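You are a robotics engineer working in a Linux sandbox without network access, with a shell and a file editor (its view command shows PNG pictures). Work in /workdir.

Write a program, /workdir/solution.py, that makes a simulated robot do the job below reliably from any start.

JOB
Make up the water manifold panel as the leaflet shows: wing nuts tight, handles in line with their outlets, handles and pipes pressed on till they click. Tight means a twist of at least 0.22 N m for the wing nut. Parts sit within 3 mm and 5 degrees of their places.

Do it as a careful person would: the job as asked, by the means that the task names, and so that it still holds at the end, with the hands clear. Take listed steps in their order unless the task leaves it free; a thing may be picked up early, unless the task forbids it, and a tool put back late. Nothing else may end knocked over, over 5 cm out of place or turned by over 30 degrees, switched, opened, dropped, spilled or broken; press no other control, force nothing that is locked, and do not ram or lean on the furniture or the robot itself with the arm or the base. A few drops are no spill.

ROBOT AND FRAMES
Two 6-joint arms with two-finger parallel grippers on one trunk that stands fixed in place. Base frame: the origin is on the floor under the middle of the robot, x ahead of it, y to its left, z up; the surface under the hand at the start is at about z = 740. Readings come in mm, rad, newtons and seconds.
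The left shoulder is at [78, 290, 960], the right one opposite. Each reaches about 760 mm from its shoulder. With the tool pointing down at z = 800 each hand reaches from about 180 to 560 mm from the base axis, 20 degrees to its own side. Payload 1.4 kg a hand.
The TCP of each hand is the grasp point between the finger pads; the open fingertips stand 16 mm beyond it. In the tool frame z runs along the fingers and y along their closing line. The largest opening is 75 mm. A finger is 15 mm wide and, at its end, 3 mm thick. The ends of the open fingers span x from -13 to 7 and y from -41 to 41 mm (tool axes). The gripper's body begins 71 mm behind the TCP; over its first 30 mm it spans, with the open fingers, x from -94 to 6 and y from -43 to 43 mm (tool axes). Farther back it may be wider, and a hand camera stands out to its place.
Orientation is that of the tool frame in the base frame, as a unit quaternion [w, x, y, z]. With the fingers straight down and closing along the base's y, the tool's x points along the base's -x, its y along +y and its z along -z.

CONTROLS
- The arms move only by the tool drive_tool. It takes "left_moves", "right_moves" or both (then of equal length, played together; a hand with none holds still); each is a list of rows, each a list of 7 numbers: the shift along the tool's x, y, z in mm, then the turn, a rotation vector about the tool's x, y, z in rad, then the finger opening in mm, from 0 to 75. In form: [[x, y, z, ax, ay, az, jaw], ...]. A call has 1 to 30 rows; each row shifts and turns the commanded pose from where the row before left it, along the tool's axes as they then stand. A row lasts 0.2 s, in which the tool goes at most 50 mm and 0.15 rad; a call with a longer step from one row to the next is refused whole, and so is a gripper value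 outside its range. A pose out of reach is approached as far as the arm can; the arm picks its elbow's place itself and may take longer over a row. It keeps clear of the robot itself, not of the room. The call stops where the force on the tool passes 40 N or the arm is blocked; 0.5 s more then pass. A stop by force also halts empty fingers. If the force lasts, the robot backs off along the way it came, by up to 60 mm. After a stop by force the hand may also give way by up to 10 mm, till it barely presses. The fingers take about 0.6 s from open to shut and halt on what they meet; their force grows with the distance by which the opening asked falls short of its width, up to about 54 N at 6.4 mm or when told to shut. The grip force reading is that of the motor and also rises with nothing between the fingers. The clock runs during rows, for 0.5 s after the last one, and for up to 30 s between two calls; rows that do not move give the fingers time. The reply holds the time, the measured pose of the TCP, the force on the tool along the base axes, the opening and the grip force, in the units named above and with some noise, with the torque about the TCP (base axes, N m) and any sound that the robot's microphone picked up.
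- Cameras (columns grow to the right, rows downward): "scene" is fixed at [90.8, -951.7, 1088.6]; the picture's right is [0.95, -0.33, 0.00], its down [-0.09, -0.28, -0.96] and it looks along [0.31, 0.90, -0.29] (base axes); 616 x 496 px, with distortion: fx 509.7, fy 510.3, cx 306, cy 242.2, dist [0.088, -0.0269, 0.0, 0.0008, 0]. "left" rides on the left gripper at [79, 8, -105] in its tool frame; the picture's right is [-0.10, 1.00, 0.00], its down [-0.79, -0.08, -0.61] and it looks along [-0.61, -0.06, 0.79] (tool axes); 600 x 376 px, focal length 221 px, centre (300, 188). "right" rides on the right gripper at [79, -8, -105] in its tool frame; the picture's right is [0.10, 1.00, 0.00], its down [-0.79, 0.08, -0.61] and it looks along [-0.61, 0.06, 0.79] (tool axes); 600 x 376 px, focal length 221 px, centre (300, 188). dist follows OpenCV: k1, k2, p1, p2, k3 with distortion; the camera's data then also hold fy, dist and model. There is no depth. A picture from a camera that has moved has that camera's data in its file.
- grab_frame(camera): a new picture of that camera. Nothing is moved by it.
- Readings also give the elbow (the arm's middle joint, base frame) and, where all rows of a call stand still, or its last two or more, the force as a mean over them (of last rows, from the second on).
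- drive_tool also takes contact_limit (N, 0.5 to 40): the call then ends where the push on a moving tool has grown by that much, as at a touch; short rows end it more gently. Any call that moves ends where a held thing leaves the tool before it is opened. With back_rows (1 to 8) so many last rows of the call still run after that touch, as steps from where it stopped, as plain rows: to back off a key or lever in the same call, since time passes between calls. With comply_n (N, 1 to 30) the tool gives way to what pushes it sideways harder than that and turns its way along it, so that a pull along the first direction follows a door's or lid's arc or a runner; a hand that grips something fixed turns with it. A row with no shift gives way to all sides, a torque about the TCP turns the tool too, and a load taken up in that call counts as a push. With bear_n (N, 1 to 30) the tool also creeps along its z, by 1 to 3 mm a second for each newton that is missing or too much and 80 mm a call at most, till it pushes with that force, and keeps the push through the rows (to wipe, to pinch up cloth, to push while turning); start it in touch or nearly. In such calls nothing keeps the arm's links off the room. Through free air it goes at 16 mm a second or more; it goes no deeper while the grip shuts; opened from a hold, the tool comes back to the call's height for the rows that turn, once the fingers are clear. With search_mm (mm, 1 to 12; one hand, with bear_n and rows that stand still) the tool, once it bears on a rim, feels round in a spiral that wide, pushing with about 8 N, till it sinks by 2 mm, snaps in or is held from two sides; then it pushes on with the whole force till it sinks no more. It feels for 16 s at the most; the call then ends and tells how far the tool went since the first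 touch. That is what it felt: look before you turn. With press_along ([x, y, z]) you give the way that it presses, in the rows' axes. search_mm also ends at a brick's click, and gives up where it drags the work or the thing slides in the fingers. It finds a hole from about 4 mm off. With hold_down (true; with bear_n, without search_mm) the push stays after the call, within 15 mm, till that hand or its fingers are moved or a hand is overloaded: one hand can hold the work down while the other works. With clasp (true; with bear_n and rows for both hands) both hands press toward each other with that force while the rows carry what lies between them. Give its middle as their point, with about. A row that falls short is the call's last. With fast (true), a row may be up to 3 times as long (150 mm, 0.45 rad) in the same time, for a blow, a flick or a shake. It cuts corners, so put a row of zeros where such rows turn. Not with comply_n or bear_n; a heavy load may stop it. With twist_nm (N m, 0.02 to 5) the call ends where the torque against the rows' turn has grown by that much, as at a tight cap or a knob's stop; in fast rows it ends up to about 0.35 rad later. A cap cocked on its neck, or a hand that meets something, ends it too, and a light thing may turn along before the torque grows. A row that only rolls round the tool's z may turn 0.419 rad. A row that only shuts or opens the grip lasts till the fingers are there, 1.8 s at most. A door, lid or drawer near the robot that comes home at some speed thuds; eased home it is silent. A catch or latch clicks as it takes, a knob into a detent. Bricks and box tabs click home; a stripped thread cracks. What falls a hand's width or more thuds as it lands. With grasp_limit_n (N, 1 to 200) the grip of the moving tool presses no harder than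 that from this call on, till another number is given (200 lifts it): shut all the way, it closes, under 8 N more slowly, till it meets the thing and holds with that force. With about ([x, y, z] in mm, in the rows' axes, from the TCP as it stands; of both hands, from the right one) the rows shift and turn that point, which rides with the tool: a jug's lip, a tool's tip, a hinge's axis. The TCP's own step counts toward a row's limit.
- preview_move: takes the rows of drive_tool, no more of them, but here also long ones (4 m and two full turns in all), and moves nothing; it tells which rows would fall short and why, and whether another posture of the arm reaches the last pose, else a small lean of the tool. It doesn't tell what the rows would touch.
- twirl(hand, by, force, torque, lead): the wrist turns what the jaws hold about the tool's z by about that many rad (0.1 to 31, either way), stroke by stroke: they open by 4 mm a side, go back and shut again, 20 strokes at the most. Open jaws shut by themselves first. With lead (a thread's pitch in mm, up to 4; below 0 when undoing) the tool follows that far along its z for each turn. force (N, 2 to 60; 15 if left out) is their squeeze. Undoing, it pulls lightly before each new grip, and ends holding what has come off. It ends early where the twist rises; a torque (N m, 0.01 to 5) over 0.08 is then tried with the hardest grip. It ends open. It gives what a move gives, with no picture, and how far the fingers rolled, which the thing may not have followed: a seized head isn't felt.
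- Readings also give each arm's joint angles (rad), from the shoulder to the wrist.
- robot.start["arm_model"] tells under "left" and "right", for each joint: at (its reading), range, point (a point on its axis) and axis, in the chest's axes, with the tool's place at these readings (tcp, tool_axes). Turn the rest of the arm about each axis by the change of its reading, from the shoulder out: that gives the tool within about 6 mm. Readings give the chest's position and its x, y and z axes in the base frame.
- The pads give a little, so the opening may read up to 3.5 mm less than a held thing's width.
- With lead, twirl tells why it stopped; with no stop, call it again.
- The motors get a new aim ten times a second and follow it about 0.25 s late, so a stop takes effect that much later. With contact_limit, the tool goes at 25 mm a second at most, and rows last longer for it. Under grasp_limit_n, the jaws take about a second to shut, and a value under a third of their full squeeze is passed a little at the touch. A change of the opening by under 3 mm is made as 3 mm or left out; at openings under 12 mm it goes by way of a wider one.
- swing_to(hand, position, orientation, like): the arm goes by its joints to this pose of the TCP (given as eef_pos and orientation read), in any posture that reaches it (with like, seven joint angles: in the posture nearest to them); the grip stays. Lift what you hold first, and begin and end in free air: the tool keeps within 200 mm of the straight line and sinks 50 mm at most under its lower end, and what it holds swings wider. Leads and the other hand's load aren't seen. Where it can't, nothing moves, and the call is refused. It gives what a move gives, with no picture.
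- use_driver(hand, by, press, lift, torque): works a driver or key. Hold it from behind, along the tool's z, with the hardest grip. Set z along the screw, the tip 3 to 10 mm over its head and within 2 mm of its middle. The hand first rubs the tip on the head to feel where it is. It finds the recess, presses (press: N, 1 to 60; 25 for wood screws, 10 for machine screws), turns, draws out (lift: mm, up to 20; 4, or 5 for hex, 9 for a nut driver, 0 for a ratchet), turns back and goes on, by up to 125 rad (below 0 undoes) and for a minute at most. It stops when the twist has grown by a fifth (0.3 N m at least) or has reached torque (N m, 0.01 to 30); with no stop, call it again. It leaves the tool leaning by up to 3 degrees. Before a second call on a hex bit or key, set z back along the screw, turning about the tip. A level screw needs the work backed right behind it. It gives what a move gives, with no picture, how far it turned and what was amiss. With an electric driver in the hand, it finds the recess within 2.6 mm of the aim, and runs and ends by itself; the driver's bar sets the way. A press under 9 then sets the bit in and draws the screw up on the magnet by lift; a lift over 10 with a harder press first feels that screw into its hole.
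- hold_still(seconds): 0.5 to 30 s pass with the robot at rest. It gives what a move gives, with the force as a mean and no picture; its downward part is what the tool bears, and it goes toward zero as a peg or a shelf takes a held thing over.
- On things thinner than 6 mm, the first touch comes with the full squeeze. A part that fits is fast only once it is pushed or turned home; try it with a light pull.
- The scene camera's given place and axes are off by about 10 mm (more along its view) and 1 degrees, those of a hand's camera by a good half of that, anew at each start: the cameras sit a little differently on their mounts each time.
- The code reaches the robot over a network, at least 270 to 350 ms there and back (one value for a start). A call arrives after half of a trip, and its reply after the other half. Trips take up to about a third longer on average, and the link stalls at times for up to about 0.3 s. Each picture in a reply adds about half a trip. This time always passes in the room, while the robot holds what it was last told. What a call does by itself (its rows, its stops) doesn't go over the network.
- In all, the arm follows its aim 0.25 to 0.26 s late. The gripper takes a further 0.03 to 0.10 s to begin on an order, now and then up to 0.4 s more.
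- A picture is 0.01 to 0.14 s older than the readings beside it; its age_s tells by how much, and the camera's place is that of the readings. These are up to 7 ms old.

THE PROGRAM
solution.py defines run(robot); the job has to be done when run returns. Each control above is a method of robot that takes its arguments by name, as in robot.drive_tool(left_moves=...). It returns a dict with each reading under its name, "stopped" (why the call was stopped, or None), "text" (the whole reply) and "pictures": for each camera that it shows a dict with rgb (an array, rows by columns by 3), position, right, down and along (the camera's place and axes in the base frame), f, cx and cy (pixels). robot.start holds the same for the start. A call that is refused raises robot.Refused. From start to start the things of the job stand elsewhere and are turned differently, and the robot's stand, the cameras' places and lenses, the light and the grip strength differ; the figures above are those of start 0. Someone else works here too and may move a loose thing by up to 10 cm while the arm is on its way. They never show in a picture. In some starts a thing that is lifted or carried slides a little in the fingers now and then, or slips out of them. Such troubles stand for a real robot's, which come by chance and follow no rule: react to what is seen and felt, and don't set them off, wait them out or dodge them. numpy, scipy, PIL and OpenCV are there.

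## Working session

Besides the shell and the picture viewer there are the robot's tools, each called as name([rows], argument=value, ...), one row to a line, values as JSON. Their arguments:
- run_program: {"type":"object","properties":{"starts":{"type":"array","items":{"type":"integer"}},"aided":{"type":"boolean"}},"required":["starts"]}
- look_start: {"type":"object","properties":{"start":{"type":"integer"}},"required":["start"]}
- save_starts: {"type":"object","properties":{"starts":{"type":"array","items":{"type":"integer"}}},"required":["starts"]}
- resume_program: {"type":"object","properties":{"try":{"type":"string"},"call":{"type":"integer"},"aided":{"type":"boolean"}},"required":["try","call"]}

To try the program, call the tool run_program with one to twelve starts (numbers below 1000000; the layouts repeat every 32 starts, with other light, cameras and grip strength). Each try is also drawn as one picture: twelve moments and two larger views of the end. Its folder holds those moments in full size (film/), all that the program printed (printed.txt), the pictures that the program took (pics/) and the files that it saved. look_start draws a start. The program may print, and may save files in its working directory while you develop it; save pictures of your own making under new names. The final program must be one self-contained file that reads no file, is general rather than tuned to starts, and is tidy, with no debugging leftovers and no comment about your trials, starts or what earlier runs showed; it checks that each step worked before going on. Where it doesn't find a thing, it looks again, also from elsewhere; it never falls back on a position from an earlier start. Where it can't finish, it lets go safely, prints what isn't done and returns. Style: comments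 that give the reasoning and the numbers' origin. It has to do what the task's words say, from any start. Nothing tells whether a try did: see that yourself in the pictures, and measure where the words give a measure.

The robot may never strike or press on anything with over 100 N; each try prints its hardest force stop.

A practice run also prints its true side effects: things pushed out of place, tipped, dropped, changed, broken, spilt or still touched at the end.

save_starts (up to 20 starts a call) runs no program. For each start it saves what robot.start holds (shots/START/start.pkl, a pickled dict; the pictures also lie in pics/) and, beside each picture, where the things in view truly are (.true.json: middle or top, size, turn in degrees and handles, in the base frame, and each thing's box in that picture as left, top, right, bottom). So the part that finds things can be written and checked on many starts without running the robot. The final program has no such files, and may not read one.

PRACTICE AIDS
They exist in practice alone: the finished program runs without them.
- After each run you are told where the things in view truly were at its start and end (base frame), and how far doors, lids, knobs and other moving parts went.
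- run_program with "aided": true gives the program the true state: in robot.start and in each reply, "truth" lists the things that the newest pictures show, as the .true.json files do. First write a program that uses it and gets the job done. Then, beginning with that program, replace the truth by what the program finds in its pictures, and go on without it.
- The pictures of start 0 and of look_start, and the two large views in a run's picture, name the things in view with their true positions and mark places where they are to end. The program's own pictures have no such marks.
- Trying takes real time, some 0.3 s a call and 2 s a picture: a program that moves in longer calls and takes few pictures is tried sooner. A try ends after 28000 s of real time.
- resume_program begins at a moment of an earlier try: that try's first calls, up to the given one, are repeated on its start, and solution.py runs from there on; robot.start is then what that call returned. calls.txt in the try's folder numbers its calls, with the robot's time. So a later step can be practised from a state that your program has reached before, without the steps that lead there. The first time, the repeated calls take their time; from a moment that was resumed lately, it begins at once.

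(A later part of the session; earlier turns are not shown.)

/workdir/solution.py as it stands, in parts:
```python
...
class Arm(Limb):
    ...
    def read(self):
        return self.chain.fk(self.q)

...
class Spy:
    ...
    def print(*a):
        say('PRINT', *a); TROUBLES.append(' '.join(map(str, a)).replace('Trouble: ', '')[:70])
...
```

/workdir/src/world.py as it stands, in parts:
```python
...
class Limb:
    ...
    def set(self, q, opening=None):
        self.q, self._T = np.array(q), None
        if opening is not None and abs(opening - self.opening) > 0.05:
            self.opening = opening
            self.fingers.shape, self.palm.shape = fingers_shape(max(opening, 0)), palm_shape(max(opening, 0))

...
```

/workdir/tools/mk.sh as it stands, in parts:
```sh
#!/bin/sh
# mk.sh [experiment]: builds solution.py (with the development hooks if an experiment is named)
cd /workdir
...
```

View /workdir/runs/033_start35/film.png

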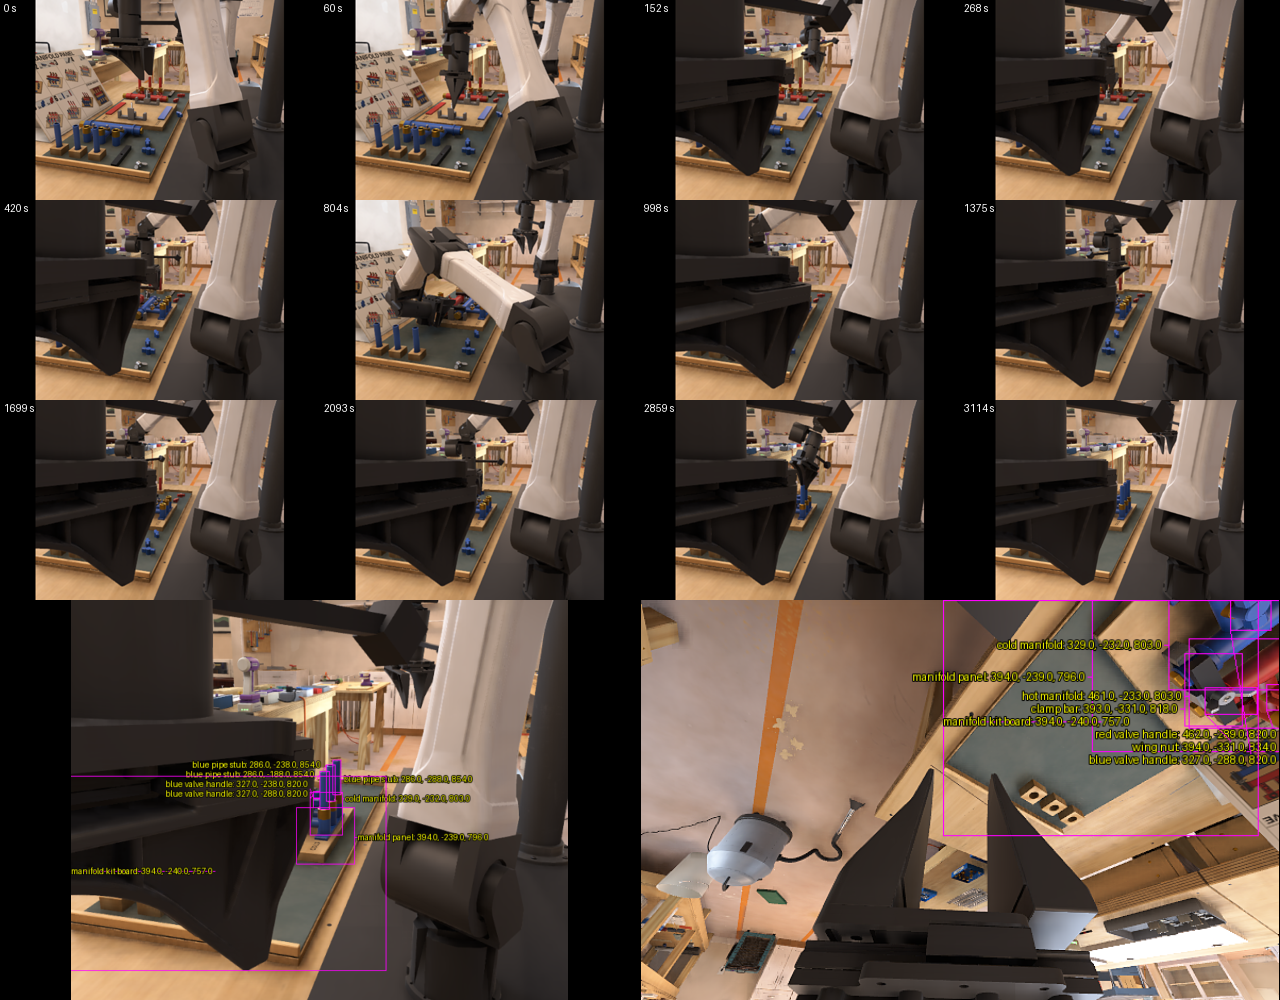

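```bash
cd /workdir; cp -r src bak/ctx19a; cat tools/mk.sh; sh tools/mk.sh; python3 - <<'E'
import ast,re,collections
s=open('solution.py').read(); t=ast.parse(s)
words=collections.Counter(re.findall(r'[A-Za-z_]\w*',re.sub(r'#.*','',s)))
names=set()
for n in ast.walk(t):
    if isinstance(n,(ast.FunctionDef,ast.ClassDef)): names.add(n.name)
    if isinstance(n,ast.Name) and isinstance(n.ctx,ast.Store): names.add(n.id)
    if isinstance(n,ast.Attribute) and isinstance(n.ctx,ast.Store): names.add(n.attr)
    if isinstance(n,ast.arg): names.add(n.arg)
    if isinstance(n,ast.alias): names.add(n.asname or n.name)
print('once:',[n for n in names if words[n]==1])
# locals stored but never loaded
for f in ast.walk(t):
    if isinstance(f,ast.FunctionDef):
        st={n.id for n in ast.walk(f) if isinstance(n,ast.Name) and isinstance(n.ctx,ast.Store)}|{a.arg for a in f.args.args}
        ld={n.id for n in ast.walk(f) if isinstance(n,ast.Name) and isinstance(n.ctx,ast.Load)}
        u=st-ld-{'_','self'}
        if u: print(f.name,u)
at_st={n.attr for n in ast.walk(t) if isinstance(n,ast.Attribute) and isinstance(n.ctx,ast.Store)}
at_ld={n.attr for n in ast.walk(t) if isinstance(n,ast.Attribute) and isinstance(n.ctx,ast.Load)}
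print('attrs never read',at_st-at_ld)
L=s.split('\n'); print(len(L),collections.Counter(min(len(l)//10*10,200) for l in L if len(l)>=110))
for i,l in enumerate(L):
    if len(l)>130: print(i+1,len(l),l.strip()[:60])
E
sed -n 130,180p src/world.py
```

```text
#!/bin/sh
# mk.sh [experiment]: builds solution.py (with the development hooks if an experiment is named)
cd /workdir
F=""; for f in head kin solid shapes world find space arm plan work hands job; do [ -f src/$f.py ] && F="$F src/$f.py"; done
if [ -n "$1" ]; then cat $F exp/debug.py $(for e in "$@"; do echo exp/$e.py; done) > solution.py; else cat $F > solution.py; fi
python3 -m py_compile solution.py
once: []
_guess {'thing'}
attrs never read set()
2666 Counter({110: 120, 120: 68, 130: 29, 140: 5, 150: 1})
899 132 flat, shown = np.cross(p, self.sides[side])[weight > 0], wei
938 136 hidden, faces = (a.astype('u1')[cell] for a in (hidden | np.
955 136 self.tables = [cv2.GaussianBlur(cv2.dilate(tables, np.ones((
993 133 return self.rests(T) * sum((fit - self.CHANCE) * length for 
1015 131 best = np.unique(np.concatenate([order[:keep]] + [order[faci
1048 145 rows += [(x, y, z, 0) for z in (-86, -101) for x in np.linsp
1051 140 rows += [(38 * np.cos(a) - 44, 38 * np.sin(a), z, 0) for z i
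1054 133 return rows[:, :3], rows[:, 3:] * np.array([0, 0.5, 0], 'f4'
1240 134 self._note(self.robot.swing_to(hand=self.hand, position=aim[
1312 156 motor = carry(F[1], motor + np.array([(a, b, c) for a in (0,
1313 135 return np.minimum((forearm[..., 2] - relief.top(forearm, -2)
1429 143 grips += [(pose(R, point - R @ [-2 + max(d - 10, 0) / 2, 0, 
1461 137 pinches = [(np.array([side * x, 0, 0]), round_about(X, k * Y
1462 134 pinches += [(np.array([0, y, 0]), round_about(Y, k * X, rang
1463 131 return Kind('hot manifold' if colour == RED else 'cold manif
1467 133 pinches = [(np.array([x, 0, z]), [Y], 16, depths, abs(x) / 6
1545 132 off = (off[parents] + DICE.normal(size=(len(way), 7)) * usua
1617 133 self.then = {arm: goal_costs(arm, reliefs[arm], goals[:, Non
1736 131 """Takes a picture and fits all that is known to it; the wat
1755 134 play, good = ([0.01, 0.05, 0.01, 2.5, 0.3, 2.5], 0.5) if arm
1841 139 self.panel.put(pose(spin(UP, np.arctan2(*(hot - cold)[1::-1]
1958 140 return all(np.linalg.norm(carry(T, part.shape.middle[None]) 
1978 137 if missing and shares[colour] > 0.35 and all(np.linalg.norm(
1982 131 """Points that together show one arm's half of the tray and 
2041 133 rest = sorted([*corners, *self.stations(self.arms[0]), *self
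2312 132 """Sets the held part down on a free spot or where it lay, f
2350 133 """Demands that the part lies on its seat; unless the last g
2382 141 built = [Ghost(self.manifolds[colour][0].shape, seat_at(side
2431 132 arm, seat = self.bring(part, [stud @ pose(spin(Z, a)) for st
2461 132 worth = turns[1] * count - 0.3 * (costs * able).sum(0) / cou
2625 135 steps = ((self.fit_manifold, self.manifolds[far] + self.mani

    def true(self, q):
        return self._base() @ self.chain.fk(q + self._bend(q))

    def reading(self, T):
        """The joint readings at which the tool truly has this pose."""
        true = self.chain.ik(inv(self._base()) @ T)[0]
        return true - self._bend(true - self._bend(true))

    def room(self, T):
        """How far from the joints' limits these true poses are, in rad."""
        true, _ = self.chain.ik(inv(self._base()) @ T)
        q = true - self._bend(self.q)
        limits = np.minimum(q - self.chain.lo, self.chain.hi - q).min(-1)
        # A nearly straight elbow cannot be placed finely, and what reach is left goes with the square of its bend.
        return np.minimum(limits, ((q[..., 2] - self.chain.zero[2]) ** 2 - 0.38 ** 2) / 2)

    @property
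    def T(self):
        if self._T is None:
            self._T = self.true(self.q)
        return self._T

    @property
    def lens(self):
        return self.mount @ nudge(self.error[self.MOUNT])

    @property
    def camera(self):
        return self.T @ self.lens

    def jacobian(self, camera=False):
        p, axes, _ = self._joints(self.q + self._bend(self.q))
        joints = adjoint(self._base()) @ np.hstack([axes, np.cross(p, axes)]).T
        J = np.zeros((6, len(self.world.P)))
        J[:, self.slot] = np.hstack([adjoint(self._base() @ pose(None, self.chain.point[0])), joints,
                                     joints * self._torques(self.q), joints, adjoint(self.camera) * camera])
        return J

    def loosen(self, times):
        self.world.P[self.play, self.play] += np.diag((times * self.SIGMA[self.PLAY]) ** 2)

    def age(self):
        """Lets the passing error fade by the way that the arm has gone since the last picture."""
        keep = 0.95 * np.exp(-np.linalg.norm(self.q - self.q_seen) / 0.5)
        self.q_seen = self.q.copy()
        self.world.P[self.play] *= keep
        self.world.P[:, self.play] *= keep
        self.loosen(np.sqrt(1 - keep ** 2))
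        self.error[self.PLAY] *= keep
        self._T = None
```

```bash
cd /workdir; awk 'length>120 {print FILENAME":"FNR":"$0}' src/{head,kin,solid,shapes,world,find,space,arm,plan,work,hands,job}.py | sed 's/^src\///'
```

```text
solid.py:91:        slab = (self.bounds - eye).astype('f4').transpose(1, 2, 0)[..., None] / (rays[near].T[:, None] + 1e-9).astype('f4')
shapes.py:49:    """The blades lie along x, 40 by 10 by 12 with all edges bevelled by 1.5; the origin is the mouth of the hub's hole."""
shapes.py:51:        half = [(x * k, y) for k in (1, -1) for x, y in [(20 - inset, 3.5 - 0.4 * inset), (18.5 - 0.4 * inset, 5 - inset)][::k]]
shapes.py:71:    return Shape([rod(colour, 2, (0, 0), 8, 0, PIPE_LENGTH), rod(HOLE, 2, (0, 0), 6, PIPE_LENGTH - 1, PIPE_LENGTH + 0.05)])
shapes.py:99:FINGER = np.array([[15.3, -3.6, 5.5, 0.4, 1.5], [13, -6.6, 6, 0.2, 1.8], [10, -9.7, 6.3, 0.1, 2.3], [0, -18, 5.8, 0.2, 4.1],
world.py:120:        centres = np.array([(p[1] + p[2]) / 2, (p[2] + p[3]) / 2, p[4], p[5], carry(T, np.array([[-40, 0, -95]]))[0], T[:3, 3]])
world.py:122:        return np.array([np.cross(centres[max(j - 1, 0):] - p[j], weight[max(j - 1, 0):]).sum(0) @ axes[j] for j in range(6)])
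world.py:309:        for seen, own, toward, stuff, dim in zip(sides, usual, (wanted, -wanted), self.stuff, (dark[:, 1:-9], dark[:, 9:-1])):
find.py:61:    """How much the pictures show at each point that the known things don't explain: that colour, or for grey stuff any edges."""
find.py:105:        depth, stuff, normal = (a.reshape(3, len(p), -1) for a in shape.cast(eye, unit(np.vstack([p, p - step, p + step]) - eye)))
find.py:108:        flat, shown = np.cross(p, self.sides[side])[weight > 0], weight[weight > 0]   # edges that lie behind one another count once
find.py:109:        weight[weight > 0] /= (np.exp(-cdist(flat, flat, 'sqeuclidean').clip(0, 60) / 3) @ shown / np.sqrt(3 * np.pi)).clip(1)
find.py:141:        # A pose is neither right nor wrong where something hides the point's level, or known things show edges or the own stuff.
find.py:147:        hidden, faces = (a.astype('u1')[cell] for a in (hidden | np.isin(stuff, (HAND, pattern.own)), 2 * stuff + (normal[:, 2] > 0.7)))
find.py:164:        self.tables = [cv2.GaussianBlur(cv2.dilate(tables, np.ones((2 * int(w) + 1,) * 2)), (0, 0), 0.5 + w / 2.5) for w in self.WIDTHS]
find.py:191:        patches = [Patch(view, kind.pattern, point, reach, things) for _, view in sorted(patches, key=lambda pair: pair[0])[:4]]
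find.py:198:        hovers, sunk = (outer[..., 2] - self.relief.top(outer, 2)).min(1), (self.relief.top(inner) - inner[..., 2]).max(1)
find.py:202:        return self.rests(T) * sum((fit - self.CHANCE) * length for fit, length in (patch.match(T, level) for patch in self.patches))
find.py:206:        enough = 4 * self.kind.shape.radius + (45 if self.kind.pattern.own in (RED, BLUE) else 110)   # a glimpse proves little
find.py:220:        for level, keep, brood in ((0, 90, 20), (1, 50, 30), (1, 30, 40), (2, 20, 50), (2, 14, 60), (3, 10, 80), (3, 6, 80)):
find.py:221:            order = np.argsort(-self.merit(T, level) * np.where(free, 0.9, 1))   # a free pose has more ways to fit by luck
find.py:222:            # Blurred, a small part fits about as well whichever way its hole faces, so the best of each way stay in the race.
find.py:224:            best = np.unique(np.concatenate([order[:keep]] + [order[facing == k][:keep // 4] for k in range(6 * self.kind.small)]))
space.py:12:        outline += [(x0, y) for y in np.linspace(y0, y1, int((y1 - y0) / 12) + 2)[1:-1]]   # no valve stem may slip between
space.py:14:    rows += [(x, y, -71, 0) for x in np.linspace(-94, 6, 7) for y in np.linspace(-43, 43, 7) if abs(x + 44) > 40 or y % 43 == 0]
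space.py:15:    rows += [(x, y, z, 0) for z in (-86, -101) for x in np.linspace(-94, 6, 6) for y in np.linspace(-46, 46, 6) if max(abs(x + 44), abs(y)) > 45]
space.py:17:    rows += [(92 + x, y, -116 + z, 0) for x, z in ((-17, 0), (-9, 15), (9, 15), (17, 0), (5, -17)) for y in (-17, 0, 17)]
space.py:18:    rows += [(38 * np.cos(a) - 44, 38 * np.sin(a), z, 0) for z in (-120, -145, -170, -198) for a in np.arange(10) * np.pi / 5]   # its motor
space.py:21:    return rows[:, :3], rows[:, 3:] * np.array([0, 0.5, 0], 'f4'), (1 + np.hypot(rows[:, 0] - 1, rows[:, 2] - 15.5) / 17).clip(0, 10)
space.py:47:            height = cv2.dilate(height, cv2.getStructuringElement(cv2.MORPH_RECT if r % 3 == 1 else cv2.MORPH_CROSS, (3, 3)))
arm.py:110:        return self._note(self.robot.drive_tool(**{self.hand + '_moves': [[*map(float, row), self.jaw] for row in rows]}, **how))
arm.py:116:            self._note(self.robot.swing_to(hand=self.hand, position=aim[:3, 3].tolist(), like=self.reply[self.hand + '_joint angles'],
arm.py:149:        """Moves along a curve from where it stands; the aim leads each joint by its friction, so that it keeps to it."""
arm.py:188:        motor = carry(F[1], motor + np.array([(a, b, c) for a in (0, 32) for b in (-15, 15) for c in (-15, 15)]) @ [outward, pitch, np.cross(pitch, swing)])
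arm.py:189:        return np.minimum((forearm[..., 2] - relief.top(forearm, -2)).min(1) - 50, (motor[..., 2] - relief.top(motor, -1)).min(1) - 27)
plan.py:36:                    grips += [(pose(R, point - R @ [-2 + max(d - 10, 0) / 2, 0, d]), width, d, cost + max(d - 6, 0) ** 2 / 40) for d in depths]
plan.py:52:        """Whether the opening reads as it should: the pads give by up to 3.5 mm, and tips that sit askew add up to 3."""
plan.py:68:    pinches = [(np.array([side * x, 0, 0]), round_about(X, k * Y, range(-30, 31, 10)), 20.3, (8,), 0) for x in (33, 41) for k in (1, -1)]
plan.py:69:    pinches += [(np.array([0, y, 0]), round_about(Y, k * X, range(-30, 31, 10)), 30.4, (8,), 0.6) for y in (25, -25) for k in (1, -1)]
plan.py:70:    return Kind('hot manifold' if colour == RED else 'cold manifold', manifold_shape(colour), (0,), [np.eye(3)], pinches, 0.4, 0.3)
plan.py:74:    pinches = [(np.array([x, 0, z]), [Y], 16, depths, abs(x) / 60 + cost) for x in (-45, -36, -26, 0, 26, 36, 45) for z in (3.5, 8.5)
plan.py:148:        if not len(way) or not turn and least < 2 or turn >= 3 and not 6 < least < NEVER + 15:   # good enough, or hopeless
plan.py:152:        off = (off[parents] + DICE.normal(size=(len(way), 7)) * usual * max(0.7 ** (turn + 1), 0.3)).clip(-1.8 * usual, 1.8 * usual)
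plan.py:180:    The part is what the relief has more than the bare one. I reckon that it goes straight, or 2 mm aside along a wall."""
plan.py:192:        gone = rim[::len(rim) // 40 + 1] + np.linspace(0, 1, 7)[:, None, None, None] * (way[:, :2] * length[:, None])[:, None]
plan.py:201:        cost = 3 * NEVER * ((blocked > blocked[0]).any(0) | (after < before + 3) | (tip[:, 2] > relief.top(rim[k], 3) - 4))
plan.py:204:            cost[ok] = np.maximum(cost[ok], pose_costs(arm, bare if share else relief, moved(T[ok], share * shift[ok]), 0, 30))
plan.py:210:    for size in 0.4, 0.25, 0.15, 0.1, 0.06, 0.04, 0.02, 0.01:   # each young trial differs from its parent in some respects
plan.py:222:        self.toll = 4 + 2 * max(part.stops - 2, 0)   # what a stop costs; it grows, so that no part goes round in circles
plan.py:224:        self.then = {arm: goal_costs(arm, reliefs[arm], goals[:, None, None] @ kind.grips, kind.opening[:, None]) for arm in reliefs}
plan.py:251:        totals = {arm: [pick[0] for pick in self.picks[arm]] + kind.cost + self.then[arm].min((0, 2)) for arm in self.reliefs}
work.py:51:        self.leaflet = Ghost(leaflet_shape(), pose(None, [190, 0, BENCH_Z - MAT_Z]), self.tray)   # till seen: right behind it
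work.py:61:        self.parts = sum([*self.manifolds.values(), *self.pipes.values(), *self.handles.values(), self.nuts, self.bars], [])
work.py:79:        """Takes a picture and fits all that is known to it; the watched part may have moved, and turned by one of these angles."""
work.py:98:            play, good = ([0.01, 0.05, 0.01, 2.5, 0.3, 2.5], 0.5) if arm.held.kind.small else ([0.04, 0.2, 0.06, 3.5, 0.4, 3.5], 0.76)
work.py:138:        cost = np.linalg.norm((arm.chain.ik(T)[0] - arm.q) * [1, 1, 1, 0.5, 0.5, 0.3], axis=1) + 6 * (0.75 - sights[:, 2]).clip(0)
work.py:141:        cost += 3 * Relief(self.standing(self.parts)).hides(eyes, target, 8, 3)   # a rim hides much of what lies against it
work.py:155:            T = self.viewpoint(arm, target, relief, np.add(distance, more), low, [unit(v.camera[:3, 3] - target) for v in unlike])
work.py:174:            if fresh:   # from about 300 mm out the camera sees the bench up to the leaflet; the arm pans till the strips show
work.py:184:                self.panel.put(pose(spin(UP, np.arctan2(*(hot - cold)[1::-1])), (hot + cold) / 2 - 4 * UP), spread(Z, 0.2, 0.001, 40, 0.1))
work.py:187:            unsure = not (strips or good)   # then the edges may lie as far off as 10 degrees of the arm's errors put them
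work.py:212:            self.panel.put(moved(T @ pose(spin(Z, DICE.normal() * min(k / 50, 0.1))), shift), spread(Z, 0.12, 0.002, 16, 0.2))
work.py:239:            if self.visit(arm, carry(guess, np.array([[-40 + 15 * turn, arm.side * 230, 0]]))[0], (290, 350), self.HIGH):
work.py:261:        if any(np.linalg.norm(carry(T, part.shape.middle[None]) - decoy) < part.shape.radius + 10 for decoy in part.decoys):
work.py:301:        return all(np.linalg.norm(carry(T, part.shape.middle[None]) - other.middle) > 14 for other in self.parts if other.local is not None)
work.py:318:            shares = {colour: clues(views, [self.panel, self.tray], colour, carry(T, points)).mean() for colour in self.pipes}
work.py:321:            if missing and shares[colour] > 0.35 and all(np.linalg.norm(part.middle - T[:3, 3] - 45 * UP) > 20 for part in self.loose()):
work.py:325:        """Points that together show one arm's half of the tray and of the bench round it; first the blocks, which fix the tray."""
work.py:384:        rest = sorted([*corners, *self.stations(self.arms[0]), *self.stations(self.arms[1])], key=lambda p: np.linalg.norm(p - last))
hands.py:49:        plans = [(*shoves(arm, *(self.relief(arm.other.parked, but, brink) for but in ([], [part]))), arm) for arm in self.arms]
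hands.py:58:            arm.follow([moved(self.tray.T @ start, shift * share) for share in np.linspace(0, 1, 13)[1:]], contact_limit=18)
hands.py:65:        """The opening that keeps the fingers best clear of a part and of its neighbours, with nothing else between them."""
hands.py:67:        slack = np.min([relief.slack(np.array([backed(T, way)] * len(openings)), openings) for way in (0, 7, 14, 25)], 0)
hands.py:113:        alone = self.relief(but=[part]).slack(moved(arm.T, 3 * UP)[None], arm.opening)[0] > 1   # nothing else is between them
hands.py:178:        """Lowers a frame that rides with the tool till it is so high over a place, or a click comes; tells whether it got there.
hands.py:216:                if np.linalg.norm(shift[:2]) < 5 and mouth - shift[2] > depth - 1.5 and tilt < 12:   # beside it would be 8 mm
hands.py:221:            # A picture tells least well how far off a small thing is; the height of the rim on which it stood tells that.
hands.py:234:                part.lay(moved(part.T, (self.relief().top(part.middle) + 8 - part.middle[2]) * UP), self.tray, 0.1, 0.1, 2, 2)
hands.py:249:        """Sets the held part down on a free spot or where it lay, feeling for the touch, as I may be wrong about how it is held."""
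job.py:27:        """Demands that the part lies on its seat; unless the last glance shows that clearly, it is looked at from two more sides."""
job.py:30:            return np.less([np.linalg.norm(off[:2]), abs(off[2]), *np.abs(angles)], self.LIMITS[part.name.split()[1]]).all()
job.py:58:        """Moves small parts aside that lie on the panel, or so near it that they would be hard to reach once it is built up."""
job.py:59:        built = [Ghost(self.manifolds[colour][0].shape, seat_at(side * SEAT_X, 0, SEAT_Z), self.panel) for colour, side in self.SIDE.items()]
job.py:72:                if now >= NEVER and pick_cost(part, manifolds) < NEVER:   # it is free once the manifold beside it has gone
job.py:108:        arm, seat = self.bring(part, [stud @ pose(spin(Z, a)) for stud in studs for a in np.radians(range(0, 180, 15))], mouth + 24)
job.py:119:        return self.panel.T @ pose(spin(Z, np.arctan2(L[1, 0], L[0, 0]) - turn), [*nut.seat[:2, 3], L[2, 3] - turn / 2 / np.pi])
job.py:138:            worth = turns[1] * count - 0.3 * (costs * able).sum(0) / count.clip(1) - 0.1 * np.repeat(kind.depth - 8, len(kind.same))
job.py:184:        for part in self.bars + self.manifolds[RED] + self.manifolds[BLUE]:   # they shift within their play till they are clamped
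job.py:241:        # The pads slide at about 25 N, and a click may take more. A handle is gripped anew first, as a bare push may turn it.
job.py:248:        """Pushes a part that stands loose on its seat with the lowest point of the shut fingers, on the middle of its top."""
job.py:253:                          pose_costs(arm, self.relief(arm.other.parked, [part]), moved(T, -4 * UP), 0, 25) for arm in self.arms])
job.py:302:        steps = ((self.fit_manifold, self.manifolds[far] + self.manifolds[near]), (self.fit_bar, self.bars), (self.fit_nut, self.nuts),
job.py:303:                 (self.fit_handle, self.handles[far] + self.handles[near]), (self.fit_pipe, self.pipes[far] + self.pipes[near]))
job.py:342:    print('Not done: ' + ', '.join('%d x %s' % (n, what) for what, n in undone.items()) if undone else 'The panel is made up.')
```

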